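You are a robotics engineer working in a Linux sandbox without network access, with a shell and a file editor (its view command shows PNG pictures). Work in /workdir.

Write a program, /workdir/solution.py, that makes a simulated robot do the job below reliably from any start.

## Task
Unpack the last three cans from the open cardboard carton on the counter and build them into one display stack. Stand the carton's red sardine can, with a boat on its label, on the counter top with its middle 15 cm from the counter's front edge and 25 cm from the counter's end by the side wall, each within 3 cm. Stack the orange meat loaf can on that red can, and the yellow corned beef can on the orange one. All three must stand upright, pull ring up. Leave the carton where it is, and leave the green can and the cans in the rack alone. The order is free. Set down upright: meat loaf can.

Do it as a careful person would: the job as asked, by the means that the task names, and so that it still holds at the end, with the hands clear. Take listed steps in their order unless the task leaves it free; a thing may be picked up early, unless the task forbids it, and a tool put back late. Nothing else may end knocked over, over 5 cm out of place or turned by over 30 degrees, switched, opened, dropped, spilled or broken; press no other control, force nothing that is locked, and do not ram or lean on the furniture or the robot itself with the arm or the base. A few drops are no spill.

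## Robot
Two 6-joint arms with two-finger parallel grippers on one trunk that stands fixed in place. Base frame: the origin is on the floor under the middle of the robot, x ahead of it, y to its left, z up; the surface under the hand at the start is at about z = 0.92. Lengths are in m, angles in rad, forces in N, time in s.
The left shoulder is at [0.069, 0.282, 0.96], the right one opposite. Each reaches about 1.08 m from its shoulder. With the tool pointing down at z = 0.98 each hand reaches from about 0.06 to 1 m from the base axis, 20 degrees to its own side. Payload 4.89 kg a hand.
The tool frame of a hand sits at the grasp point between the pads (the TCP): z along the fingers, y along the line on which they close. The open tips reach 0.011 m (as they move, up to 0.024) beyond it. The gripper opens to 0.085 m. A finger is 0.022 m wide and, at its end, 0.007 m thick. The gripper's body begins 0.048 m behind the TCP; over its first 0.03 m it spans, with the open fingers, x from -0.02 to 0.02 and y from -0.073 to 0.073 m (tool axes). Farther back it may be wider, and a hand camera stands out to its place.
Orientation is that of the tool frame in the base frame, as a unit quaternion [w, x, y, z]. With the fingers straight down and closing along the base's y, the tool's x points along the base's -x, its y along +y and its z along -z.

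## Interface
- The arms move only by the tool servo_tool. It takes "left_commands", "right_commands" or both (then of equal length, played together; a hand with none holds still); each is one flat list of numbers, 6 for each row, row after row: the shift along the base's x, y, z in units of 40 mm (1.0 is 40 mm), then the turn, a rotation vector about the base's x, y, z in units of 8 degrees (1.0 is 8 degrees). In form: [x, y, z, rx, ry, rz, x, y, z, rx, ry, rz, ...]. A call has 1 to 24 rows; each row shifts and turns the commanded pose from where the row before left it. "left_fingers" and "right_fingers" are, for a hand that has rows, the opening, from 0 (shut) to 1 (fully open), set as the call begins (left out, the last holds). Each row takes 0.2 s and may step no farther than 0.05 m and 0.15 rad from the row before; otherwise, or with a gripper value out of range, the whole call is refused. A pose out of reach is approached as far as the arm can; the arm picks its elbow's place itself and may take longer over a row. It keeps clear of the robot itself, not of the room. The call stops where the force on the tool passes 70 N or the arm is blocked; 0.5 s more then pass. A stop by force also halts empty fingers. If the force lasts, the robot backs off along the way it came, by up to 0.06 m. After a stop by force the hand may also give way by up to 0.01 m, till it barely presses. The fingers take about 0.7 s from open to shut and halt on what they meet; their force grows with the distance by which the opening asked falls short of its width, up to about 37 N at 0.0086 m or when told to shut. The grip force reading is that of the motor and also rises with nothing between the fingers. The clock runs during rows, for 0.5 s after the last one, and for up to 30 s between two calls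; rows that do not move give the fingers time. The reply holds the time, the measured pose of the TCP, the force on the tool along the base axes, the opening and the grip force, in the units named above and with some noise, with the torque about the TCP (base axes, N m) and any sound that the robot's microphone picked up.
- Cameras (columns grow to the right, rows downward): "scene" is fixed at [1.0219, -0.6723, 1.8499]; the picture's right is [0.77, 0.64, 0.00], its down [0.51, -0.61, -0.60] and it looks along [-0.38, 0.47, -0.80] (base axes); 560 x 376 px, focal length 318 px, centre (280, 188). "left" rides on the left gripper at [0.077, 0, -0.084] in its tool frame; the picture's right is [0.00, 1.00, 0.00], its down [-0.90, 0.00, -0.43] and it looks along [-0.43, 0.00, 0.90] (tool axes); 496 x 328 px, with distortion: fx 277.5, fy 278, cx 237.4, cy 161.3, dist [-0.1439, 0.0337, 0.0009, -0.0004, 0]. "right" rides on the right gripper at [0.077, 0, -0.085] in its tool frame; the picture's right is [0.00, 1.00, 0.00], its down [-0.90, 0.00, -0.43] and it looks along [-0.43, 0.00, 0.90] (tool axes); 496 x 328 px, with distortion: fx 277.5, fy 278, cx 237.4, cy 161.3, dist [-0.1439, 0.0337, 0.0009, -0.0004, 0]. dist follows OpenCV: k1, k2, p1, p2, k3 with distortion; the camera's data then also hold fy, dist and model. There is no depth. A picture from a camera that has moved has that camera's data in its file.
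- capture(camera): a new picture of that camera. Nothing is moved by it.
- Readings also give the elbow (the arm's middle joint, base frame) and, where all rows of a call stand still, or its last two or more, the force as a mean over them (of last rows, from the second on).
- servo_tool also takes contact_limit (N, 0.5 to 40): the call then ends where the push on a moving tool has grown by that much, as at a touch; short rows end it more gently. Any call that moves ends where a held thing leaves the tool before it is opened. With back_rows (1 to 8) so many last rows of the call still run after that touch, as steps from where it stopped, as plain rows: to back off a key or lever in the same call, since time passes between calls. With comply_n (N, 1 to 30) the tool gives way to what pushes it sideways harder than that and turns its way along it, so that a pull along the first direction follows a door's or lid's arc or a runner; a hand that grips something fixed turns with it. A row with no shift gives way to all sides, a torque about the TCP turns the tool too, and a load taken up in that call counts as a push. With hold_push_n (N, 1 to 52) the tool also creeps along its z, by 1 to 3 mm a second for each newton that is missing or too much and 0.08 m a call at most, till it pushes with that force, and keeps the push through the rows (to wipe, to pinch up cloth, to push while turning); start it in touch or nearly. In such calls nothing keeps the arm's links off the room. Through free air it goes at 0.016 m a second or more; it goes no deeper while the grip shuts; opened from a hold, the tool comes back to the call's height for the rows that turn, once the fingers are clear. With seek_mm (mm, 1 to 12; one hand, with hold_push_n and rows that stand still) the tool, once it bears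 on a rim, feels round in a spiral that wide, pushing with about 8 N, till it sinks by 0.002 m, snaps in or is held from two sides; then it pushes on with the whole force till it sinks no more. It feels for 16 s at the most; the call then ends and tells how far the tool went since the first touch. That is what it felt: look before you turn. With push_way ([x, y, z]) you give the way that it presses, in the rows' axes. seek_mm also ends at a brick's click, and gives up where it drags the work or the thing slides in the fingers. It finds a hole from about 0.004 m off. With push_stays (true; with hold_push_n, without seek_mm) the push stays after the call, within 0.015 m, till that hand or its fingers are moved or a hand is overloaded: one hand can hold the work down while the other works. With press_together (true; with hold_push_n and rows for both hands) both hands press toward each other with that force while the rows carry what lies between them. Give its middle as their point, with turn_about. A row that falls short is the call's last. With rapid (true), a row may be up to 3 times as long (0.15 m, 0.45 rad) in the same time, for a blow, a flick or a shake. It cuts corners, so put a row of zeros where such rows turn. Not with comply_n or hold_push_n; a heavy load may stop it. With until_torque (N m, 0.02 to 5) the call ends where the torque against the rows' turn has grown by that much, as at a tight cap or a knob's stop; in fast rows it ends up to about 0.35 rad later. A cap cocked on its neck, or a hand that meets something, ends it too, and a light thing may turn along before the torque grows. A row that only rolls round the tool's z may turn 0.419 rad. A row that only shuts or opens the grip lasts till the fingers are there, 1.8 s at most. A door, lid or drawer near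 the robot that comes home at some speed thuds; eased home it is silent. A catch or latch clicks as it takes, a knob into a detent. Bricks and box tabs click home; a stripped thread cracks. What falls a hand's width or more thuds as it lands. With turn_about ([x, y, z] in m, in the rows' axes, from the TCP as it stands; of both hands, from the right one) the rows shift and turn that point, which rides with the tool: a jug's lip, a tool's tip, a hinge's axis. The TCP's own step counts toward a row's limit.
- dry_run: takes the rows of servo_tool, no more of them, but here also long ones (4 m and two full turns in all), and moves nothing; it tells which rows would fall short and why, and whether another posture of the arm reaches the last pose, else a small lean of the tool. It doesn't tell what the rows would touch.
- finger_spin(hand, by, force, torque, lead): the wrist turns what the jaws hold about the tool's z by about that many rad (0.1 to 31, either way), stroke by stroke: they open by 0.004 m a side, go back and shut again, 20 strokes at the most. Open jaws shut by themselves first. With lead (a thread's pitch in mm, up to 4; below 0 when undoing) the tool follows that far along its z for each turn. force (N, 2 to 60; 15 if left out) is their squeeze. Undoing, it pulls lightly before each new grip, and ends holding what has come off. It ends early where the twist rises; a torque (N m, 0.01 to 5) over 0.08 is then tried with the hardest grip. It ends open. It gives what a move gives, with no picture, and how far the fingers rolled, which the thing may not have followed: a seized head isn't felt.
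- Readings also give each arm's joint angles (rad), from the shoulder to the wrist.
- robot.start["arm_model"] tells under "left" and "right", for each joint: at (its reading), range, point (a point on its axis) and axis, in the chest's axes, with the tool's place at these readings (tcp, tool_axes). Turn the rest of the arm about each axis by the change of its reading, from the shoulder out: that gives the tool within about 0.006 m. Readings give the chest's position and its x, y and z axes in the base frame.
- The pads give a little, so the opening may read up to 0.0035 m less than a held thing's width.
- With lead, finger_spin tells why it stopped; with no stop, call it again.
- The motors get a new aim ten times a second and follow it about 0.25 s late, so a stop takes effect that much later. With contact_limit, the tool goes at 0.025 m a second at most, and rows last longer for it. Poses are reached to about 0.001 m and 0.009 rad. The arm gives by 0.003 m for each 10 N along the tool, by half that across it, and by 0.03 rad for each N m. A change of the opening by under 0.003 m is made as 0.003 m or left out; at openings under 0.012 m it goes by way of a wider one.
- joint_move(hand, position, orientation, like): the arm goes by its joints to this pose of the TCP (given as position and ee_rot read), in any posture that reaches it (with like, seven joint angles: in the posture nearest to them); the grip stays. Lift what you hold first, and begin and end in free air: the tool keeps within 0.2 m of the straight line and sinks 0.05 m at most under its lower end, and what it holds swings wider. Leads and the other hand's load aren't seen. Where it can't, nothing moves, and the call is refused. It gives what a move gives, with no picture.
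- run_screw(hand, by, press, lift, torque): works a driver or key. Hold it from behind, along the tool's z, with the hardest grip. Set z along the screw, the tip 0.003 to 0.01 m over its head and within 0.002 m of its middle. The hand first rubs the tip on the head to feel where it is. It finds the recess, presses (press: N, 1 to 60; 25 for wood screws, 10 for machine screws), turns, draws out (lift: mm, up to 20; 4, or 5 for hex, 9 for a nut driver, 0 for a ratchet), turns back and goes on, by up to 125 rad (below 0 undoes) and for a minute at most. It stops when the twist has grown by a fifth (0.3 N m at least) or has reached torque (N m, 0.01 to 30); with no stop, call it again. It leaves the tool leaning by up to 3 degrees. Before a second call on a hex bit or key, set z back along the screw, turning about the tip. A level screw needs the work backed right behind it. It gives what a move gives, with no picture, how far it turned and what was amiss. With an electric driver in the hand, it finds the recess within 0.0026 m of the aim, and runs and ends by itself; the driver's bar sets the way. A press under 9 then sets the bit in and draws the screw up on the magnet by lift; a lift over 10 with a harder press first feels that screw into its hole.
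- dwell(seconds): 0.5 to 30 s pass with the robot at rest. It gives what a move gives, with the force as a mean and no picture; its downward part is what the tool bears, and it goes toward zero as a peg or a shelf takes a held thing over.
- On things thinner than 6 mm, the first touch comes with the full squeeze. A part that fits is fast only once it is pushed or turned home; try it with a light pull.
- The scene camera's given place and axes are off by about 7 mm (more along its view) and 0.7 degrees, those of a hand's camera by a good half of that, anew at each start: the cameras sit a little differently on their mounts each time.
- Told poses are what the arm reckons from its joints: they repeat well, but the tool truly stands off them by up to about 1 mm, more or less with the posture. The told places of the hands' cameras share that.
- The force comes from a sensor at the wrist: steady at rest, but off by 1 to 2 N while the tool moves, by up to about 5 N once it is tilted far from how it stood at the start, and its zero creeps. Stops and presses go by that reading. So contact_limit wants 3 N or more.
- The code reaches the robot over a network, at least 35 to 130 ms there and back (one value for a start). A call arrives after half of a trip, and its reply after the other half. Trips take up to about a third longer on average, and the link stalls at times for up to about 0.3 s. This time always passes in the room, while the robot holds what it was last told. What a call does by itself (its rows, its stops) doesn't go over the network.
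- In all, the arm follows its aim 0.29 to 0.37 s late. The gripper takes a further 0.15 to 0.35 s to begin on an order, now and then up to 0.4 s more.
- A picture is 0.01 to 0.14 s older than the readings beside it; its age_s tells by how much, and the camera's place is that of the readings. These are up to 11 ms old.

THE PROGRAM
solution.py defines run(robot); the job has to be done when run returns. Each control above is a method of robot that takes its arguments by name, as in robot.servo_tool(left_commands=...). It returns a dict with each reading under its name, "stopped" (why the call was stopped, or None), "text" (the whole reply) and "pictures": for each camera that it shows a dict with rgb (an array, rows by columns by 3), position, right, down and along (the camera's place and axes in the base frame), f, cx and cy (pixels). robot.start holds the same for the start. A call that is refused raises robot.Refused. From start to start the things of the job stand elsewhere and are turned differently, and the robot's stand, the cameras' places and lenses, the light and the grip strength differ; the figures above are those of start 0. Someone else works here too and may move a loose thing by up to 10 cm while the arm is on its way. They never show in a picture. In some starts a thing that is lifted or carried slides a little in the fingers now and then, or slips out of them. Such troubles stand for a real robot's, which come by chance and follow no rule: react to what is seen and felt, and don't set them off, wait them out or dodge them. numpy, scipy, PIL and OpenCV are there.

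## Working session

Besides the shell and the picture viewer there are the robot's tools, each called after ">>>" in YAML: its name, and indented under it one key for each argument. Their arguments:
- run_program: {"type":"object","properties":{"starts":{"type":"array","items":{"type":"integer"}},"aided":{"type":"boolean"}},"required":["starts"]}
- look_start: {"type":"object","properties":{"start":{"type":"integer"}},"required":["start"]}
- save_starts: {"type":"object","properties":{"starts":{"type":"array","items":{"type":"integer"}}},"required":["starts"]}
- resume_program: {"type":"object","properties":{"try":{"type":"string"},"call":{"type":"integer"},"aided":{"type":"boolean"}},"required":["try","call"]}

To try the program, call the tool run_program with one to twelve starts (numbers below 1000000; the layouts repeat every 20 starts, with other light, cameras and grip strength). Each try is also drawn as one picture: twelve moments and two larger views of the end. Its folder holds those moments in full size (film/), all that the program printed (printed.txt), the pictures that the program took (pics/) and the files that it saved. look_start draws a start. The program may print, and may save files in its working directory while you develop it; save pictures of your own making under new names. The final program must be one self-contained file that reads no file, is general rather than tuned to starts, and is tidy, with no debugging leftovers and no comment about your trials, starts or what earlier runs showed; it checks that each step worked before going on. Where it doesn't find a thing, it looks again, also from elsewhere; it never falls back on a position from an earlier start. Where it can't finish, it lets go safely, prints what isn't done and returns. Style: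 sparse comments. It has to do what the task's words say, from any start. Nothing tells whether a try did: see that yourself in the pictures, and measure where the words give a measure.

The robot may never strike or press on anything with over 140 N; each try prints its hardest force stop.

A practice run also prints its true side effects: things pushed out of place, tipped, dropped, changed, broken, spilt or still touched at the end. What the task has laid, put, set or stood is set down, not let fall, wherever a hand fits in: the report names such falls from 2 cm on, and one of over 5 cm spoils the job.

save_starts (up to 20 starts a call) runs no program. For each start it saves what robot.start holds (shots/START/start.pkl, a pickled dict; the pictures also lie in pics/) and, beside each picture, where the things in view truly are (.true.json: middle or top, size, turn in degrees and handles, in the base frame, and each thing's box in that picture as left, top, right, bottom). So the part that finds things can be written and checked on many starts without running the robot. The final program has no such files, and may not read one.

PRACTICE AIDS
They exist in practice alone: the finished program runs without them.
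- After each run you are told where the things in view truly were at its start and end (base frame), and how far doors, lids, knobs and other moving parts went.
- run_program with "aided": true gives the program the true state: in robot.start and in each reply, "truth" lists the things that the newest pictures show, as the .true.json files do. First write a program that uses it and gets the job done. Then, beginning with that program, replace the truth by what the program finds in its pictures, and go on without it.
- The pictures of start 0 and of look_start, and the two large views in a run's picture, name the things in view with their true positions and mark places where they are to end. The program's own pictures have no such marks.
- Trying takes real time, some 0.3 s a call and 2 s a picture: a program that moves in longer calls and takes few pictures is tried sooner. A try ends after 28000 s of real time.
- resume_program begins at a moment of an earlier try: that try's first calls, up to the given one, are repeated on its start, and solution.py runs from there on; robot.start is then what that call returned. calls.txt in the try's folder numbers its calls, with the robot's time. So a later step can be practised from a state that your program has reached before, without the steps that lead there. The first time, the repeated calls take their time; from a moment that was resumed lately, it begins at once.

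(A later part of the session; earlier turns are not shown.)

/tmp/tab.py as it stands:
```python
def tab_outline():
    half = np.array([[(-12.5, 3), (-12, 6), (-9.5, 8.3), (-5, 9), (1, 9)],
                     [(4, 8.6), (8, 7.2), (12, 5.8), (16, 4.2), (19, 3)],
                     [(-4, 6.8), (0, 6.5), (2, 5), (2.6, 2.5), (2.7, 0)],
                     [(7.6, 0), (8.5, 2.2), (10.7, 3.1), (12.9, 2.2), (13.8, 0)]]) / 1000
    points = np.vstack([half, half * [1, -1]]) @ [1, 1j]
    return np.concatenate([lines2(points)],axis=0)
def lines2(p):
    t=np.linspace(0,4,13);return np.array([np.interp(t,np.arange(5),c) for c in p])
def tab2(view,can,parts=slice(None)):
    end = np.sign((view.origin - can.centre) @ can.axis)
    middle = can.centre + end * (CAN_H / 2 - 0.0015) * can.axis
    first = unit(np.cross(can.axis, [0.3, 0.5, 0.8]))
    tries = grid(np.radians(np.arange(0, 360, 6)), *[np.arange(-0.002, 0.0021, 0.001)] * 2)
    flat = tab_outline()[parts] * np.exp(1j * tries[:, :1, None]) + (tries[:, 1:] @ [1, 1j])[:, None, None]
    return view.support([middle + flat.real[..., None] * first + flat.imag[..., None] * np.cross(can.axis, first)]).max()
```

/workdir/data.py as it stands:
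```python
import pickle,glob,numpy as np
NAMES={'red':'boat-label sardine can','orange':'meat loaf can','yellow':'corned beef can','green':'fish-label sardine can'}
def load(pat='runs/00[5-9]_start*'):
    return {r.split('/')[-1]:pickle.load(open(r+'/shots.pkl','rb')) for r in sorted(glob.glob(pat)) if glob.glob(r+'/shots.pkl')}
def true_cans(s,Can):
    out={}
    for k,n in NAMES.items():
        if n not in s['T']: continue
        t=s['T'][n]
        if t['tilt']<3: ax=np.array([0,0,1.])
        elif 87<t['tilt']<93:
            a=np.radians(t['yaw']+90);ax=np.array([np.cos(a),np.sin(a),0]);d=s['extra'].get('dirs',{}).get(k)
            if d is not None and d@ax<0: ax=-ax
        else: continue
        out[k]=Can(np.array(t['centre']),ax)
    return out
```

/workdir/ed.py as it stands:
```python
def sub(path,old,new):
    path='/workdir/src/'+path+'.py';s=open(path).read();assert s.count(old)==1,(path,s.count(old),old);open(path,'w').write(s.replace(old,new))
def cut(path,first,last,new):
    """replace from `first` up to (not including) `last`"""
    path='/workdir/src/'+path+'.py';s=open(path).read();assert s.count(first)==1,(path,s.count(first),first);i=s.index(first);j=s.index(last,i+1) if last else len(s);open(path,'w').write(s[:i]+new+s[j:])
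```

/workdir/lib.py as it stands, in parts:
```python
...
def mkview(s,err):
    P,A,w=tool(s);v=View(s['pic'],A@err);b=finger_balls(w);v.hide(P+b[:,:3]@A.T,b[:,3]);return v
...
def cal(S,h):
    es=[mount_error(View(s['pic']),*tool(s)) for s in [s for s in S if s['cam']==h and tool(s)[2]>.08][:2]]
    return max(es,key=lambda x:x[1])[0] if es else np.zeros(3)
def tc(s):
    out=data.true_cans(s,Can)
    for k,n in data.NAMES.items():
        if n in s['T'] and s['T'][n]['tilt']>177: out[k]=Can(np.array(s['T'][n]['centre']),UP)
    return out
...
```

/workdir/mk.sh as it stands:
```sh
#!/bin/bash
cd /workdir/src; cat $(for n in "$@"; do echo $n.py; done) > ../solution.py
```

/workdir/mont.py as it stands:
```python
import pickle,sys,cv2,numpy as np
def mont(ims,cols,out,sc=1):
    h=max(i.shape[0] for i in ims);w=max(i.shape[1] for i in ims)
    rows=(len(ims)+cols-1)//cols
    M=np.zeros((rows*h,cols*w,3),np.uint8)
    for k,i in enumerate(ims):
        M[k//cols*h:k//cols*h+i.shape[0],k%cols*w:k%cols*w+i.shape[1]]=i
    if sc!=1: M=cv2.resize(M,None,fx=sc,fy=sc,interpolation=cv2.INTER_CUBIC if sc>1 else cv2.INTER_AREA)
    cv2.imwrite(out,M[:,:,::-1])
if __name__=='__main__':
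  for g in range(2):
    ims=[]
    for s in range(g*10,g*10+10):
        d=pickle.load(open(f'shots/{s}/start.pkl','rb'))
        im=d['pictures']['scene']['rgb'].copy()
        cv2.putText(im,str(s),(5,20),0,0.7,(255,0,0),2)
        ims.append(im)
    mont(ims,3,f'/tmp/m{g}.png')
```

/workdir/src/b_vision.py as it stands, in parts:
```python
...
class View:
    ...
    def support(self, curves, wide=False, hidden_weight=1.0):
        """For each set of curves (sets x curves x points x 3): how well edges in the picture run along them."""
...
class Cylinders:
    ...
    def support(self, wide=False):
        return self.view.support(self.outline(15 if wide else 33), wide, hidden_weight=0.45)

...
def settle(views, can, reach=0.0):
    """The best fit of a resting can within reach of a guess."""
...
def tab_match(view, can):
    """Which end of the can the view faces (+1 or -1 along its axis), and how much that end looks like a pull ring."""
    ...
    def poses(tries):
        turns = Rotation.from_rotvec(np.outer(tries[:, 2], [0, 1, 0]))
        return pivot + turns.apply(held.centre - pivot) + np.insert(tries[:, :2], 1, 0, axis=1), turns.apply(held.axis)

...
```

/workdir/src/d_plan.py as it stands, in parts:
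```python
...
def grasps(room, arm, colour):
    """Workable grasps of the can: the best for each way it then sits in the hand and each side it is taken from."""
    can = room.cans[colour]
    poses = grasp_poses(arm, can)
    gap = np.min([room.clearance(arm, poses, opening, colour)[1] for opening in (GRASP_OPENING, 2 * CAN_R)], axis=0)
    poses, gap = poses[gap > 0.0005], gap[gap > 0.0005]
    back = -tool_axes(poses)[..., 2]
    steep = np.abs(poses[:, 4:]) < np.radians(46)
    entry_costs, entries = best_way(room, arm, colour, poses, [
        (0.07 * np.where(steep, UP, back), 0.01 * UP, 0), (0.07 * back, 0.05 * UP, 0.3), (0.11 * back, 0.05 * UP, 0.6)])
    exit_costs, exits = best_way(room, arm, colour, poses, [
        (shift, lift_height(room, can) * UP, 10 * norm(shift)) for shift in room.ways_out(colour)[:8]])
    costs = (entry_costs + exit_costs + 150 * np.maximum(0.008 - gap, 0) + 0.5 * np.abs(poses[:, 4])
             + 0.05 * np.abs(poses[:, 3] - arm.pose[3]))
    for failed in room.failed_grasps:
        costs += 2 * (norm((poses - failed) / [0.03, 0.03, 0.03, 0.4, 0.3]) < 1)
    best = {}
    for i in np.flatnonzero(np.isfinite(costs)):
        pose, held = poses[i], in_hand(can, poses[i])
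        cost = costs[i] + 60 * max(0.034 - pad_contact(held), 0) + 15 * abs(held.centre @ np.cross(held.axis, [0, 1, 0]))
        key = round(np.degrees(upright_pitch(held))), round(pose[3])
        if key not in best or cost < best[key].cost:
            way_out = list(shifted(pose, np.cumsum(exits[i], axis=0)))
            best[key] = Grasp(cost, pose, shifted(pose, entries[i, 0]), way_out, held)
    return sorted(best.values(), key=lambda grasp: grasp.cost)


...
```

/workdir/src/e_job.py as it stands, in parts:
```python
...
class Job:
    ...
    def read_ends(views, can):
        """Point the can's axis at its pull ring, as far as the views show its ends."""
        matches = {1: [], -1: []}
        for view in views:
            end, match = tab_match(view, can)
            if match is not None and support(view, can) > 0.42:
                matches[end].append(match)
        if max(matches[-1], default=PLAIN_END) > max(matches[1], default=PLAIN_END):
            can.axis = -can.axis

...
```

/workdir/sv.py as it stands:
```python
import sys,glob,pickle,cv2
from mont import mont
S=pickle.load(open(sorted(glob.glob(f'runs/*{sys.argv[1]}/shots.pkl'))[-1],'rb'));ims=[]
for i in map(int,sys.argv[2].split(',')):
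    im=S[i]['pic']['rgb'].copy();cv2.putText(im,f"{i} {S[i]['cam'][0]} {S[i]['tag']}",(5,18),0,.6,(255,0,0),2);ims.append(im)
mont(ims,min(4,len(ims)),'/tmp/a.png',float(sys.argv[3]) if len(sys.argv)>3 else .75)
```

```bash
cd /workdir && cat t_lid2.py | head -40; python sv.py 014_start10 6,11,12,13,18,23,24,25 .8
```

```text
from lib import *
out=[];exec(open('/tmp/tab.py').read())
for pat in ('runs/008_start*','runs/01[0-3]_start*'):
  for r,S in data.load(pat).items():
    if r in('011_start10','011_start33'): continue
    E={h:cal(S,h) for h in HANDS}
    for i,s in enumerate(S):
        tag=s['tag']
        if s['cam']=='scene' or 'survey' in tag or 'check_load' in tag or not any(k in tag for k in('pick','place','ring','end','mid')): continue
        if tool(s)[2]<.062: continue
        v=None
        for k,c in tc(s).items():
            if k=='green' or norm(c.centre-tool(s)[0])>.2: continue
            if any(norm(o.centre-c.centre-CAN_H*UP)<.03 for o in tc(s).values()): continue
            v=v or mkview(s,E[s['cam']])
            if support(v,c)<.25: continue
            f=settle([v],c,.004)
            if support(v,f)<.42: continue
            end,m=tab_match(v,f)
            if m is None: continue
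            if c.standing: lab=int(s['T'][data.NAMES[k]]['tilt']<90)
            elif k in s['extra'].get('dirs',{}): lab=int(end>0)
            else: lab=-1
            mid=f.centre+end*(CAN_H/2-.002)*f.axis;a=unit(np.cross(f.axis,[.3,.5,.8]))
            px=v.project(mid+.0005*grid(*[np.arange(-56,57)]*2).reshape(113,113,2)@np.array([a,np.cross(f.axis,a)]))
            out.append(dict(r=r,i=i,k=k,lab=lab,m=float(m),m2=float(tab2(v,f)),im=v.sample(s['pic']['rgb'].astype(np.float32),px),d=float(norm(v.origin-mid)),cos=float(abs(unit(v.origin-mid)@f.axis)),standing=c.standing))
pickle.dump(out,open('lids.pkl','wb'))

import itertools
for lab in (1,0,-1):
    v=sorted([o for o in out if o['lab']==lab],key=lambda o:o['m2']*(1 if lab==1 else -1))[:16];print(lab,' '.join('%.2f/%.2f'%(o['m2'],o['m']) for o in v))
print(np.percentile([o['m2'] for o in out if o['lab']==1],[5,25,50,75]))
print(' '.join('%.2f/%.2f'%(o['m2'],o['m']) for o in sorted([o for o in out if o['lab']==1],key=lambda o:o['m'])[:12]))
sel=sorted([o for o in out if o['lab']==-1],key=lambda o:-o['m2'])+sorted([o for o in out if o['lab']==1],key=lambda o:o['m2'])[:7]
ims=[]
for o in sel:
    im=np.ascontiguousarray(o['im'].astype(np.uint8));cv2.putText(im,'%.2f/%.2f'%(o['m2'],o['m']),(2,12),0,.45,(255,0,0),1);ims.append(im)
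mont(ims,8,'/tmp/a.png',1.2)
```

View /tmp/a.png

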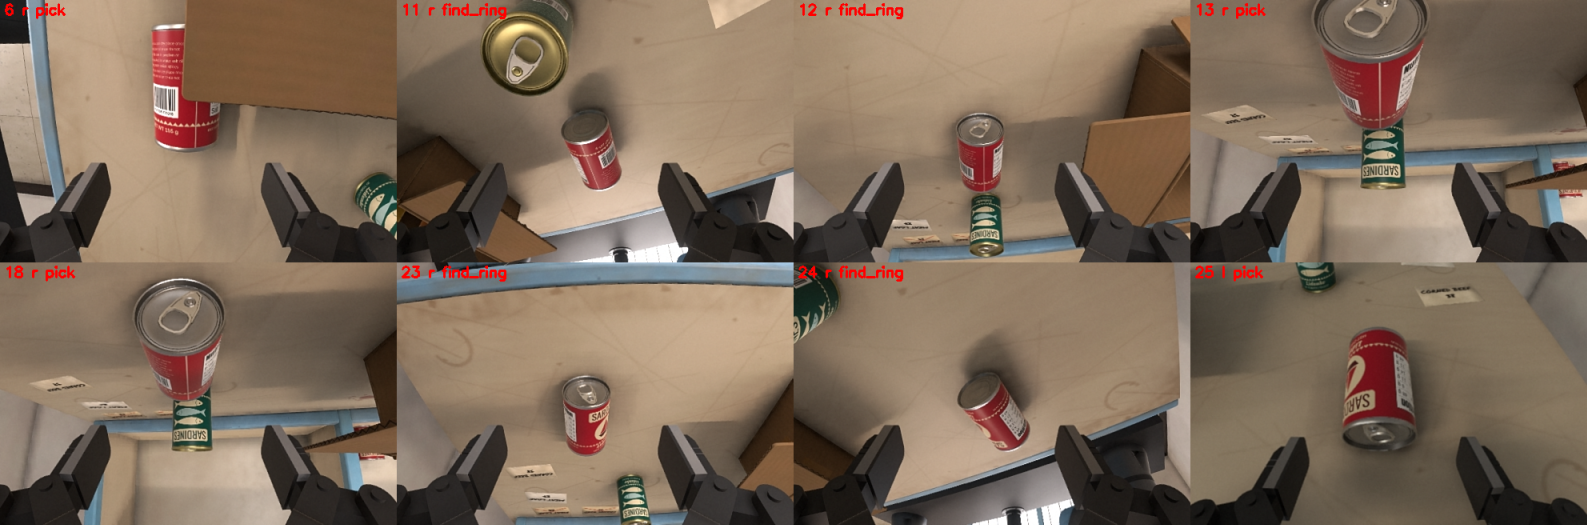

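```bash
cd /workdir && python - <<'EOF'
import pickle,numpy as np
o=pickle.load(open('lids.pkl','rb'))
for lab in (0,1,-1):
    v=[x for x in o if x['lab']==lab and (lab!=1 or not x['standing'] or x['m2']<.4)]
    print(lab,len(v),' '.join('%.2f@%.2f/%.1f%s'%(x['m2'],x['d'],x['cos'],x['k'][0]) for x in sorted(v,key=lambda x:x['d'])))
EOF
```

```text
0 10 0.13@0.17/1.0y 0.14@0.17/1.0y 0.08@0.20/0.5r 0.17@0.20/0.5r 0.22@0.20/0.5y 0.10@0.21/0.5y 0.20@0.22/0.4o 0.19@0.23/0.5o 0.19@0.23/0.4o 0.24@0.23/0.5r
1 18 0.40@0.16/1.0r 0.36@0.17/1.0r 0.40@0.17/1.0r 0.40@0.20/0.5r 0.47@0.20/0.5y 0.51@0.20/0.5y 0.43@0.20/0.6r 0.44@0.20/0.6y 0.44@0.20/0.5r 0.49@0.21/0.5o 0.49@0.21/0.5y 0.53@0.22/0.4o 0.36@0.22/0.5o 0.49@0.23/0.4o 0.43@0.23/0.5r 0.40@0.28/0.5y 0.38@0.29/0.5r 0.37@0.29/0.5y
-1 9 0.50@0.11/0.7y 0.45@0.24/0.6y 0.45@0.24/0.7y 0.44@0.24/0.7y 0.15@0.24/0.6y 0.49@0.24/0.7y 0.12@0.25/0.6y 0.26@0.25/0.6y 0.53@0.25/0.6y
```

```bash
cd /workdir && python - <<'EOF'
from ed import *
sub('e_job',"""            end, match = tab_match(view, can)
            if match is not None and support(view, can) > 0.42:
""","""            seen = settle([view], can, 0.004)
            end, match = tab_match(view, seen)
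            if match is not None and support(view, seen) > 0.42:
""")
sub('d_plan',"steep = np.abs(poses[:, 4:]) < np.radians(46)","steep = np.abs(np.degrees(poses[:, 4:]) + 10) < 36")
EOF
./mk.sh a_head b_vision c_arm d_plan e_job x_spy
cat > t_l3.py <<'EOF'
from lib import *
S=pickle.load(open('runs/014_start10/shots.pkl','rb'))
for i,s in enumerate(S):
    if 'ring' not in s['tag']: continue
    v=mkview(s,cal(S,s['cam']));c=tc(s)['red']
    f=settle([v],c,.004);print(i,(f.centre-c.centre)*1000,round(support(v,f),2),tab_match(v,f))
EOF
python t_l3.py
```

```text
4 [ 0.605 -1.945  0.   ] 0.64 (np.float64(1.0), np.float64(0.10454873514583674))
5 [0.9  2.45 0.  ] 0.23 (np.float64(-1.0), np.float64(0.17721435858929888))
11 [3.4025 1.7525 0.    ] 0.59 (np.float64(1.0), np.float64(0.12161474684682713))
12 [ 0.9    -1.6975  0.    ] 0.6 (np.float64(-1.0), np.float64(0.40100144297629914))
16 [2.65   1.2025 0.    ] 0.59 (np.float64(1.0), np.float64(0.1083808773661958))
17 [ 1.3025 -1.45    0.    ] 0.59 (np.float64(-1.0), np.float64(0.34980204849162105))
23 [ 1.4025 -1.6975  0.    ] 0.62 (np.float64(1.0), np.float64(0.33467423463913454))
24 [2.9    0.7975 0.    ] 0.6 (np.float64(-1.0), np.float64(0.10194576349951612))
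```

>>> resume_program:
  try: "011_start56"
  call: 56
  aided: true

```text
start 56: the program ran to its end; ended at 263 s after 72 calls; force stops 0; side effects: none; picture: runs/015_start56/film.png
truly, at the start (base frame, m): boat-label sardine can middle [0.7, 0.098, 0.968], turned -90.0 degrees; counter top top [0.72, 0.15, 0.92], turned -90.0 degrees; meat loaf can middle [0.64, 0.173, 0.968], turned -90.0 degrees; corned beef can middle [0.7, 0.248, 0.968], turned -90.0 degrees; sardine carton front flap middle [0.558, 0.173, 0.983], turned to 248.0 degrees (shut 0.0, open 252.0); sardine carton left flap middle [0.67, 0.343, 1.017], turned to 186.0 degrees (shut 0.0, open 194.0); sardine carton middle [0.67, 0.173, 0.97], turned -90.0 degrees; sardine carton right flap middle [0.67, 0.002, 1.017], turned to 186.0 degrees (shut 0.0, open 194.0); sardine carton back flap middle [0.81, 0.173, 1.016], turned to 192.1 degrees (shut 0.0, open 196.0); card drawer middle [0.598, 0.432, 0.848], slid to 0.0 (shut 0.0, open 0.28)
truly, at the end (base frame, m): boat-label sardine can middle [0.589, -0.217, 0.964], turned -112.0 degrees; meat loaf can middle [0.589, -0.218, 1.051], turned -43.0 degrees; corned beef can middle [0.59, -0.219, 1.139], turned 118.0 degrees; sardine carton left flap middle [0.699, 0.383, 1.017], turned to 186.0 degrees (shut 0.0, open 194.0); sardine carton front flap middle [0.588, 0.213, 0.983], turned to 248.7 degrees (shut 0.0, open 252.0)
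truly, parts that move: sardine carton front flap turns from 0 (shut) to 252 (open) degrees: 248 at the start, 248 to 248.7 on the way, 248.7 at the end; sardine carton left flap turns from 0 (shut) to 194 (open) degrees: 186 at the start, 186 to 186 on the way, 186 at the end; sardine carton right flap turns from 0 (shut) to 194 (open) degrees: 186 at the start, 186 to 186.1 on the way, 186.1 at the end; sardine carton back flap turns from 0 (shut) to 196 (open) degrees: 192.1 at the start, 192.1 to 192.1 on the way, 192.1 at the end; card drawer slides from 0 (shut) to 280 (open) mm: 0 at the start, 0 to 0 on the way, 0 at the end; cloth drawer slides from 0 (shut) to 280 (open) mm: 0 at the start, 0 to 0 on the way, 0 at the end
Setback: stopped in row 6 (left hand): the held thing left the tool.
The three cans are stacked.
t 263.2 shots 23
```

>>> resume_program:
  try: "011_start9"
  call: 54
  aided: true

```text
start 9: the program ran to its end; ended at 311 s after 84 calls; force stops 0; side effects: none; picture: runs/016_start9/film.png
truly, at the start (base frame, m): boat-label sardine can middle [0.71, 0.125, 0.968], turned -90.0 degrees; counter top top [0.72, 0.2, 0.92], turned -90.0 degrees; meat loaf can middle [0.65, 0.2, 0.968], turned -90.0 degrees; corned beef can middle [0.71, 0.275, 0.968], turned -90.0 degrees; sardine carton front flap middle [0.568, 0.2, 0.983], turned to 248.0 degrees (shut 0.0, open 252.0); sardine carton right flap middle [0.68, 0.029, 1.017], turned to 186.0 degrees (shut 0.0, open 194.0); sardine carton left flap middle [0.68, 0.37, 1.017], turned to 186.0 degrees (shut 0.0, open 194.0); sardine carton middle [0.68, 0.2, 0.97], turned -90.0 degrees
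truly, at the end (base frame, m): boat-label sardine can middle [0.589, -0.171, 0.964], turned -110.0 degrees; counter top top [0.72, 0.2, 0.92], turned -90.0 degrees; meat loaf can middle [0.591, -0.173, 1.051], turned -50.0 degrees; corned beef can middle [0.589, -0.172, 1.139], turned -8.0 degrees; sardine carton left flap middle [0.68, 0.37, 1.017], turned to 186.0 degrees (shut 0.0, open 194.0); sardine carton front flap middle [0.568, 0.2, 0.983], turned to 248.0 degrees (shut 0.0, open 252.0)
truly, parts that move: sardine carton front flap turns from 0 (shut) to 252 (open) degrees: 248 at the start, 248 to 248 on the way, 248 at the end; sardine carton right flap turns from 0 (shut) to 194 (open) degrees: 186 at the start, 186 to 186 on the way, 186 at the end; sardine carton left flap turns from 0 (shut) to 194 (open) degrees: 186 at the start, 186 to 186 on the way, 186 at the end; sardine carton back flap turns from 0 (shut) to 196 (open) degrees: 192.1 at the start, 192.1 to 192.1 on the way, 192.1 at the end; card drawer slides from 0 (shut) to 280 (open) mm: 0 at the start, 0 to 0 on the way, 0 at the end; cloth drawer slides from 0 (shut) to 280 (open) mm: 0 at the start, 0 to 0 on the way, 0 at the end
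The three cans are stacked.
t 311.1 shots 25
```

```bash
cd /workdir && python lg.py 015_start56 0 230 f | cut -c1-200 | grep -v "^ [lr] .*w .0[5-8][0-9] *$"; echo; python lg.py 016_start9 0 290 f | cut -c1-200| grep -v "^ [lr] .*w .0[5-8][0-9] *$"
```

```text
# find_sites 1.0s s1 
 l 109.0 8 [.698 .308 1.214] F [.6,-.9,-.8] w .085 r[.589,-.215,.964]/0 o[.588,-.216,1.051]/0 y[.57,.029,.947]/90
# survey 3.5s y[.568 .03 .947][.2 1. 0.] o[.588 -.215 1.051]^ r[.59 -.218 .964]^ s4 TRUE r[.589,-.215,.964]/0 o[.588,-.216,1.051]/0 y[.57,.029,.947]/90
# confirm .0s [.570,.029,.947],[.22,.98,0.],[.66,.107,.48,None] s6 
# find_ring .5s y[.57 .03 .947][.2 1. 0.] o[.588 -.215 1.051]^ r[.59 -.218 .964]^ s6 TRUE r[.589,-.215,.964]/0 o[.588,-.216,1.051]/0 y[.57,.029,.947]/90
# plan 1.4s None s6 
# plan 2.6s 'left',[.562,-.007,.957,-1.79,-.262],[-0.,-.02,.07],[-.02,0.],1.7,1.570 s6 
# confirm .0s [.571,.029,.947],[.22,.98,0.],[.65,None] s7 
 l 148.9 1 [.564 -.006 .958] F [-.2,.9,2.8] w .053 y[.571,.03,.947]/90
 l 150.8 6 [.543 -.007 1.022] F [.2,.4,.5] w .042 STOP6 held y[.528,-.033,.947]/90
 l 152.3 1 [.543 -.007 1.022] F [.2,.4,.1] w .066 y[.527,-.033,.947]/90
# recover .0s o[.588 -.215 1.051]^ r[.59 -.218 .964]^ s7 
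# survey 3.5s o[.587 -.219 1.051]^ r[.586 -.215 .964]^ y[.525 -.033 .947][.2 1. 0.] s10 TRUE r[.589,-.215,.964]/0 o[.588,-.216,1.051]/0 y[.527,-.033,.947]/90
# confirm .0s [.527,-.032,.947],[.27,.96,0.],[.61,.114,.63,.508] s12 
# find_ring .6s o[.587 -.219 1.051]^ r[.586 -.215 .964]^ y[.527 -.032 .947][.3 1. 0.] s12 TRUE r[.589,-.215,.964]/0 o[.588,-.216,1.051]/0 y[.527,-.033,.947]/90
# plan 4.2s 'right',[.525,-.041,.952,-1.84,.175],[0.,0.,.07],[0.,0.],1.3,.0 s12 
# confirm .0s [.528,-.031,.947],[.24,.97,0.],[.65,None] s13 
 r 204.4 6 [.524 -.041 1.018] F [.0,.4,-1.5] w .052 y[.527,-.033,1.009]/93
# check_load .2s [.011,-0.,.008],-80.0 s14 
# pick .4s o[.587 -.219 1.051]^ r[.586 -.215 .964]^ s14 
 r 210.5 24 [.577 -.084 .996] F [.1,-1.6,-.7] w .052 y[.57,-.078,1.004]/4
# check_load .2s [.01,-0.,.009],-80.0 s15 
 r 215.8 24 [.577 -.084 .958] F [.1,-1.9,-.7] w .052 STOP16 force y[.57,-.078,.966]/3
 r 217.1 1 [.577 -.084 .958] F [.5,-1.5,1.1] w .074 r[.589,-.217,.964]/0 o[.589,-.217,1.051]/0 y[.572,-.079,.964]/0
 r 220.4 1 [.576 -.084 1.028] F [.2,-1.8,.7] w .085 o[.589,-.218,1.051]/0
# confirm .0s [.571,-.078,.963],[-0.,0.,1.],[.7,.520] s16 
# place .9s o[.587 -.219 1.051]^ r[.586 -.215 .964]^ y[.572 -.079 .964]^ s16 
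# plan 1.9s 'right',[.572,-.079,.987,-.698,0.],[0.,0.,.07],[0.,0.],.1,.0 s16 
# confirm .0s [.572,-.078,.963],[-0.,0.,1.],[.7,.518] s17 

# find_sites 1.0s s1 
 l 111.0 4 [.679 .292 1.212] F [-.4,-.2,.4] w .084 r[.589,-.171,.964]/0 o[.591,-.173,1.051]/0 y[.77,-.051,.947]/90
# survey 3.4s y[.771 -.052 .947][1. .1 0.] o[.589 -.177 1.051]^ r[.587 -.176 .964]^ s4 TRUE r[.589,-.171,.964]/0 o[.591,-.173,1.051]/0 y[.77,-.051,.947]/90
# confirm .0s [.772,-.050,.947],[1.,.07,0.],[.66,.491] s5 
# find_ring .3s y[.773 -.051 .947][-1. -.1 -0.] o[.589 -.177 1.051]^ r[.587 -.176 .964]^ s5 TRUE r[.589,-.171,.964]/0 o[.591,-.173,1.051]/0 y[.77,-.051,.947]/90
# plan .4s None s5 
# plan .4s None s5 
 r 140.0 1 [.773 -.094 1.083] F [-1.5,.8,-.6] w .0 
 r 145.1 22 [.773 -.048 1.004] F [-2.0,.2,.1] w .0 
 r 147.0 11 [.773 -.048 .999] F [-1.2,.0,.5] w .0 STOP6 force y[.77,-.051,.946]/90
 r 150.7 15 [.777 -.093 .993] F [-2.9,-.2,7.1] w .0 y[.772,-.072,.947]/90
 r 152.5 5 [.776 -.093 .993] F [-1.4,-1.1,6.8] w .0 
 r 156.0 14 [.775 -.137 1.079] F [-2.0,.7,-.4] w .0 y[.772,-.071,.947]/90
# survey 3.7s y[.771 -.07 .947][1. .1 0.] o[.59 -.171 1.051]^ r[.588 -.17 .964]^ s8 TRUE r[.589,-.171,.964]/0 o[.591,-.173,1.051]/0 y[.772,-.071,.947]/90
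# roll_out 4.9s y[.771 -.07 .947][1. .1 0.] o[.59 -.171 1.051]^ r[.588 -.17 .964]^ s8 
# confirm .0s [.774,-.071,.947],[1.,.07,0.],[.67,.464] s9 
# find_ring .3s y[.774 -.071 .947][-1. -.1 -0.] o[.59 -.171 1.051]^ r[.588 -.17 .964]^ s9 TRUE r[.589,-.171,.964]/0 o[.591,-.173,1.051]/0 y[.772,-.071,.947]/90
# plan .3s None s9 
# plan .3s None s9 
 l 189.4 1 [.773 -.017 1.082] F [-.2,3.4,-.6] w .0 
 l 194.6 22 [.774 -.063 1.004] F [-.2,2.8,-.1] w .0 
 l 196.5 11 [.774 -.063 .999] F [-.2,3.5,.3] w .0 STOP7 force y[.772,-.071,.946]/90
 l 200.3 15 [.777 -.108 .991] F [.2,2.1,4.2] w .0 y[.773,-.091,.946]/90
 l 202.2 6 [.776 -.108 .99] F [-1.5,.8,6.6] w .0 y[.773,-.091,.947]/90
 l 205.8 14 [.777 -.062 1.079] F [-.3,3.2,-1.3] w .0 y[.773,-.09,.947]/90
# survey 4.6s y[.772 -.09 .947][1. .1 0.] o[.589 -.173 1.051]^ r[.588 -.175 .964]^ s13 TRUE r[.589,-.171,.964]/0 o[.591,-.173,1.051]/0 y[.773,-.09,.947]/90
# roll_out 5.3s y[.772 -.09 .947][1. .1 0.] o[.589 -.173 1.051]^ r[.588 -.175 .964]^ s13 
# confirm .0s [.774,-.091,.947],[1.,.09,0.],[.7,.490] s14 
# find_ring .2s y[.774 -.091 .947][-1. -.1 -0.] o[.589 -.173 1.051]^ r[.588 -.175 .964]^ s14 TRUE r[.589,-.171,.964]/0 o[.591,-.173,1.051]/0 y[.773,-.09,.947]/90
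# plan 2.2s 'right',[.753,-.093,.952,.087,.175],[0.,0.,.07],[0.,0.],1.2,.0 s14 
# confirm .0s [.773,-.090,.947],[-1.,-.08,0.],[.66,.484] s15 
 r 250.6 6 [.753 -.092 1.017] F [-.4,1.1,-3.4] w .052 y[.773,-.09,1.01]/88
# check_load .1s [-.019,-0.,.011],-80.0 s16 
# pick .4s o[.589 -.173 1.051]^ r[.588 -.175 .964]^ s16 
 r 256.2 22 [.712 -.155 1.025] F [-1.6,.9,-.8] w .052 y[.707,-.147,1.002]/6
# check_load .1s [-.022,-0.,.011],-80.0 s17 
 r 258.1 4 [.712 -.155 1.028] F [-2.0,.4,-1.6] w .052 y[.707,-.147,1.006]/6
 r 261.9 24 [.711 -.154 .988] F [-2.4,.7,.8] w .052 STOP16 force y[.707,-.146,.966]/6
 r 263.5 1 [.711 -.154 .988] F [-2.2,.4,.5] w .074 y[.705,-.142,.964]/0
# confirm .0s [.703,-.141,.963],[-0.,-0.,1.],[.66,.559] s18 
# place .7s o[.589 -.173 1.051]^ r[.588 -.175 .964]^ y[.704 -.142 .964]^ s18 
# plan 1.8s 'right',[.704,-.142,.987,-1.047,0.],[0.,0.,.07],[0.,0.],.1,.0 s18 
# confirm .0s [.704,-.142,.963],[-0.,-0.,1.],[.66,.471] s19 
 r 282.5 1 [.705 -.143 .988] F [-.7,.6,-.4] w .053 y[.704,-.143,.964]/0
 r 284.4 6 [.705 -.143 1.052] F [.4,.6,-3.5] w .053 y[.704,-.143,1.029]/0
# check_load .1s [0.,0.,.028],-.0 s20 
# pick .4s o[.589 -.173 1.051]^ r[.588 -.175 .964]^ s20 
 r 287.7 11 [.614 -.217 1.207] F [-.6,.9,-2.4] w .053 y[.613,-.216,1.178]/0
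# check_load .1s [0.,0.,.029],-.0 s21 
# confirm .0s [.589,-.172,1.051],[0.,0.,1.],[.71,.547] s21 
 r 290.0 6 [.589 -.173 1.208] F [-.4,-.2,-2.2] w .053 y[.589,-.172,1.179]/0
```

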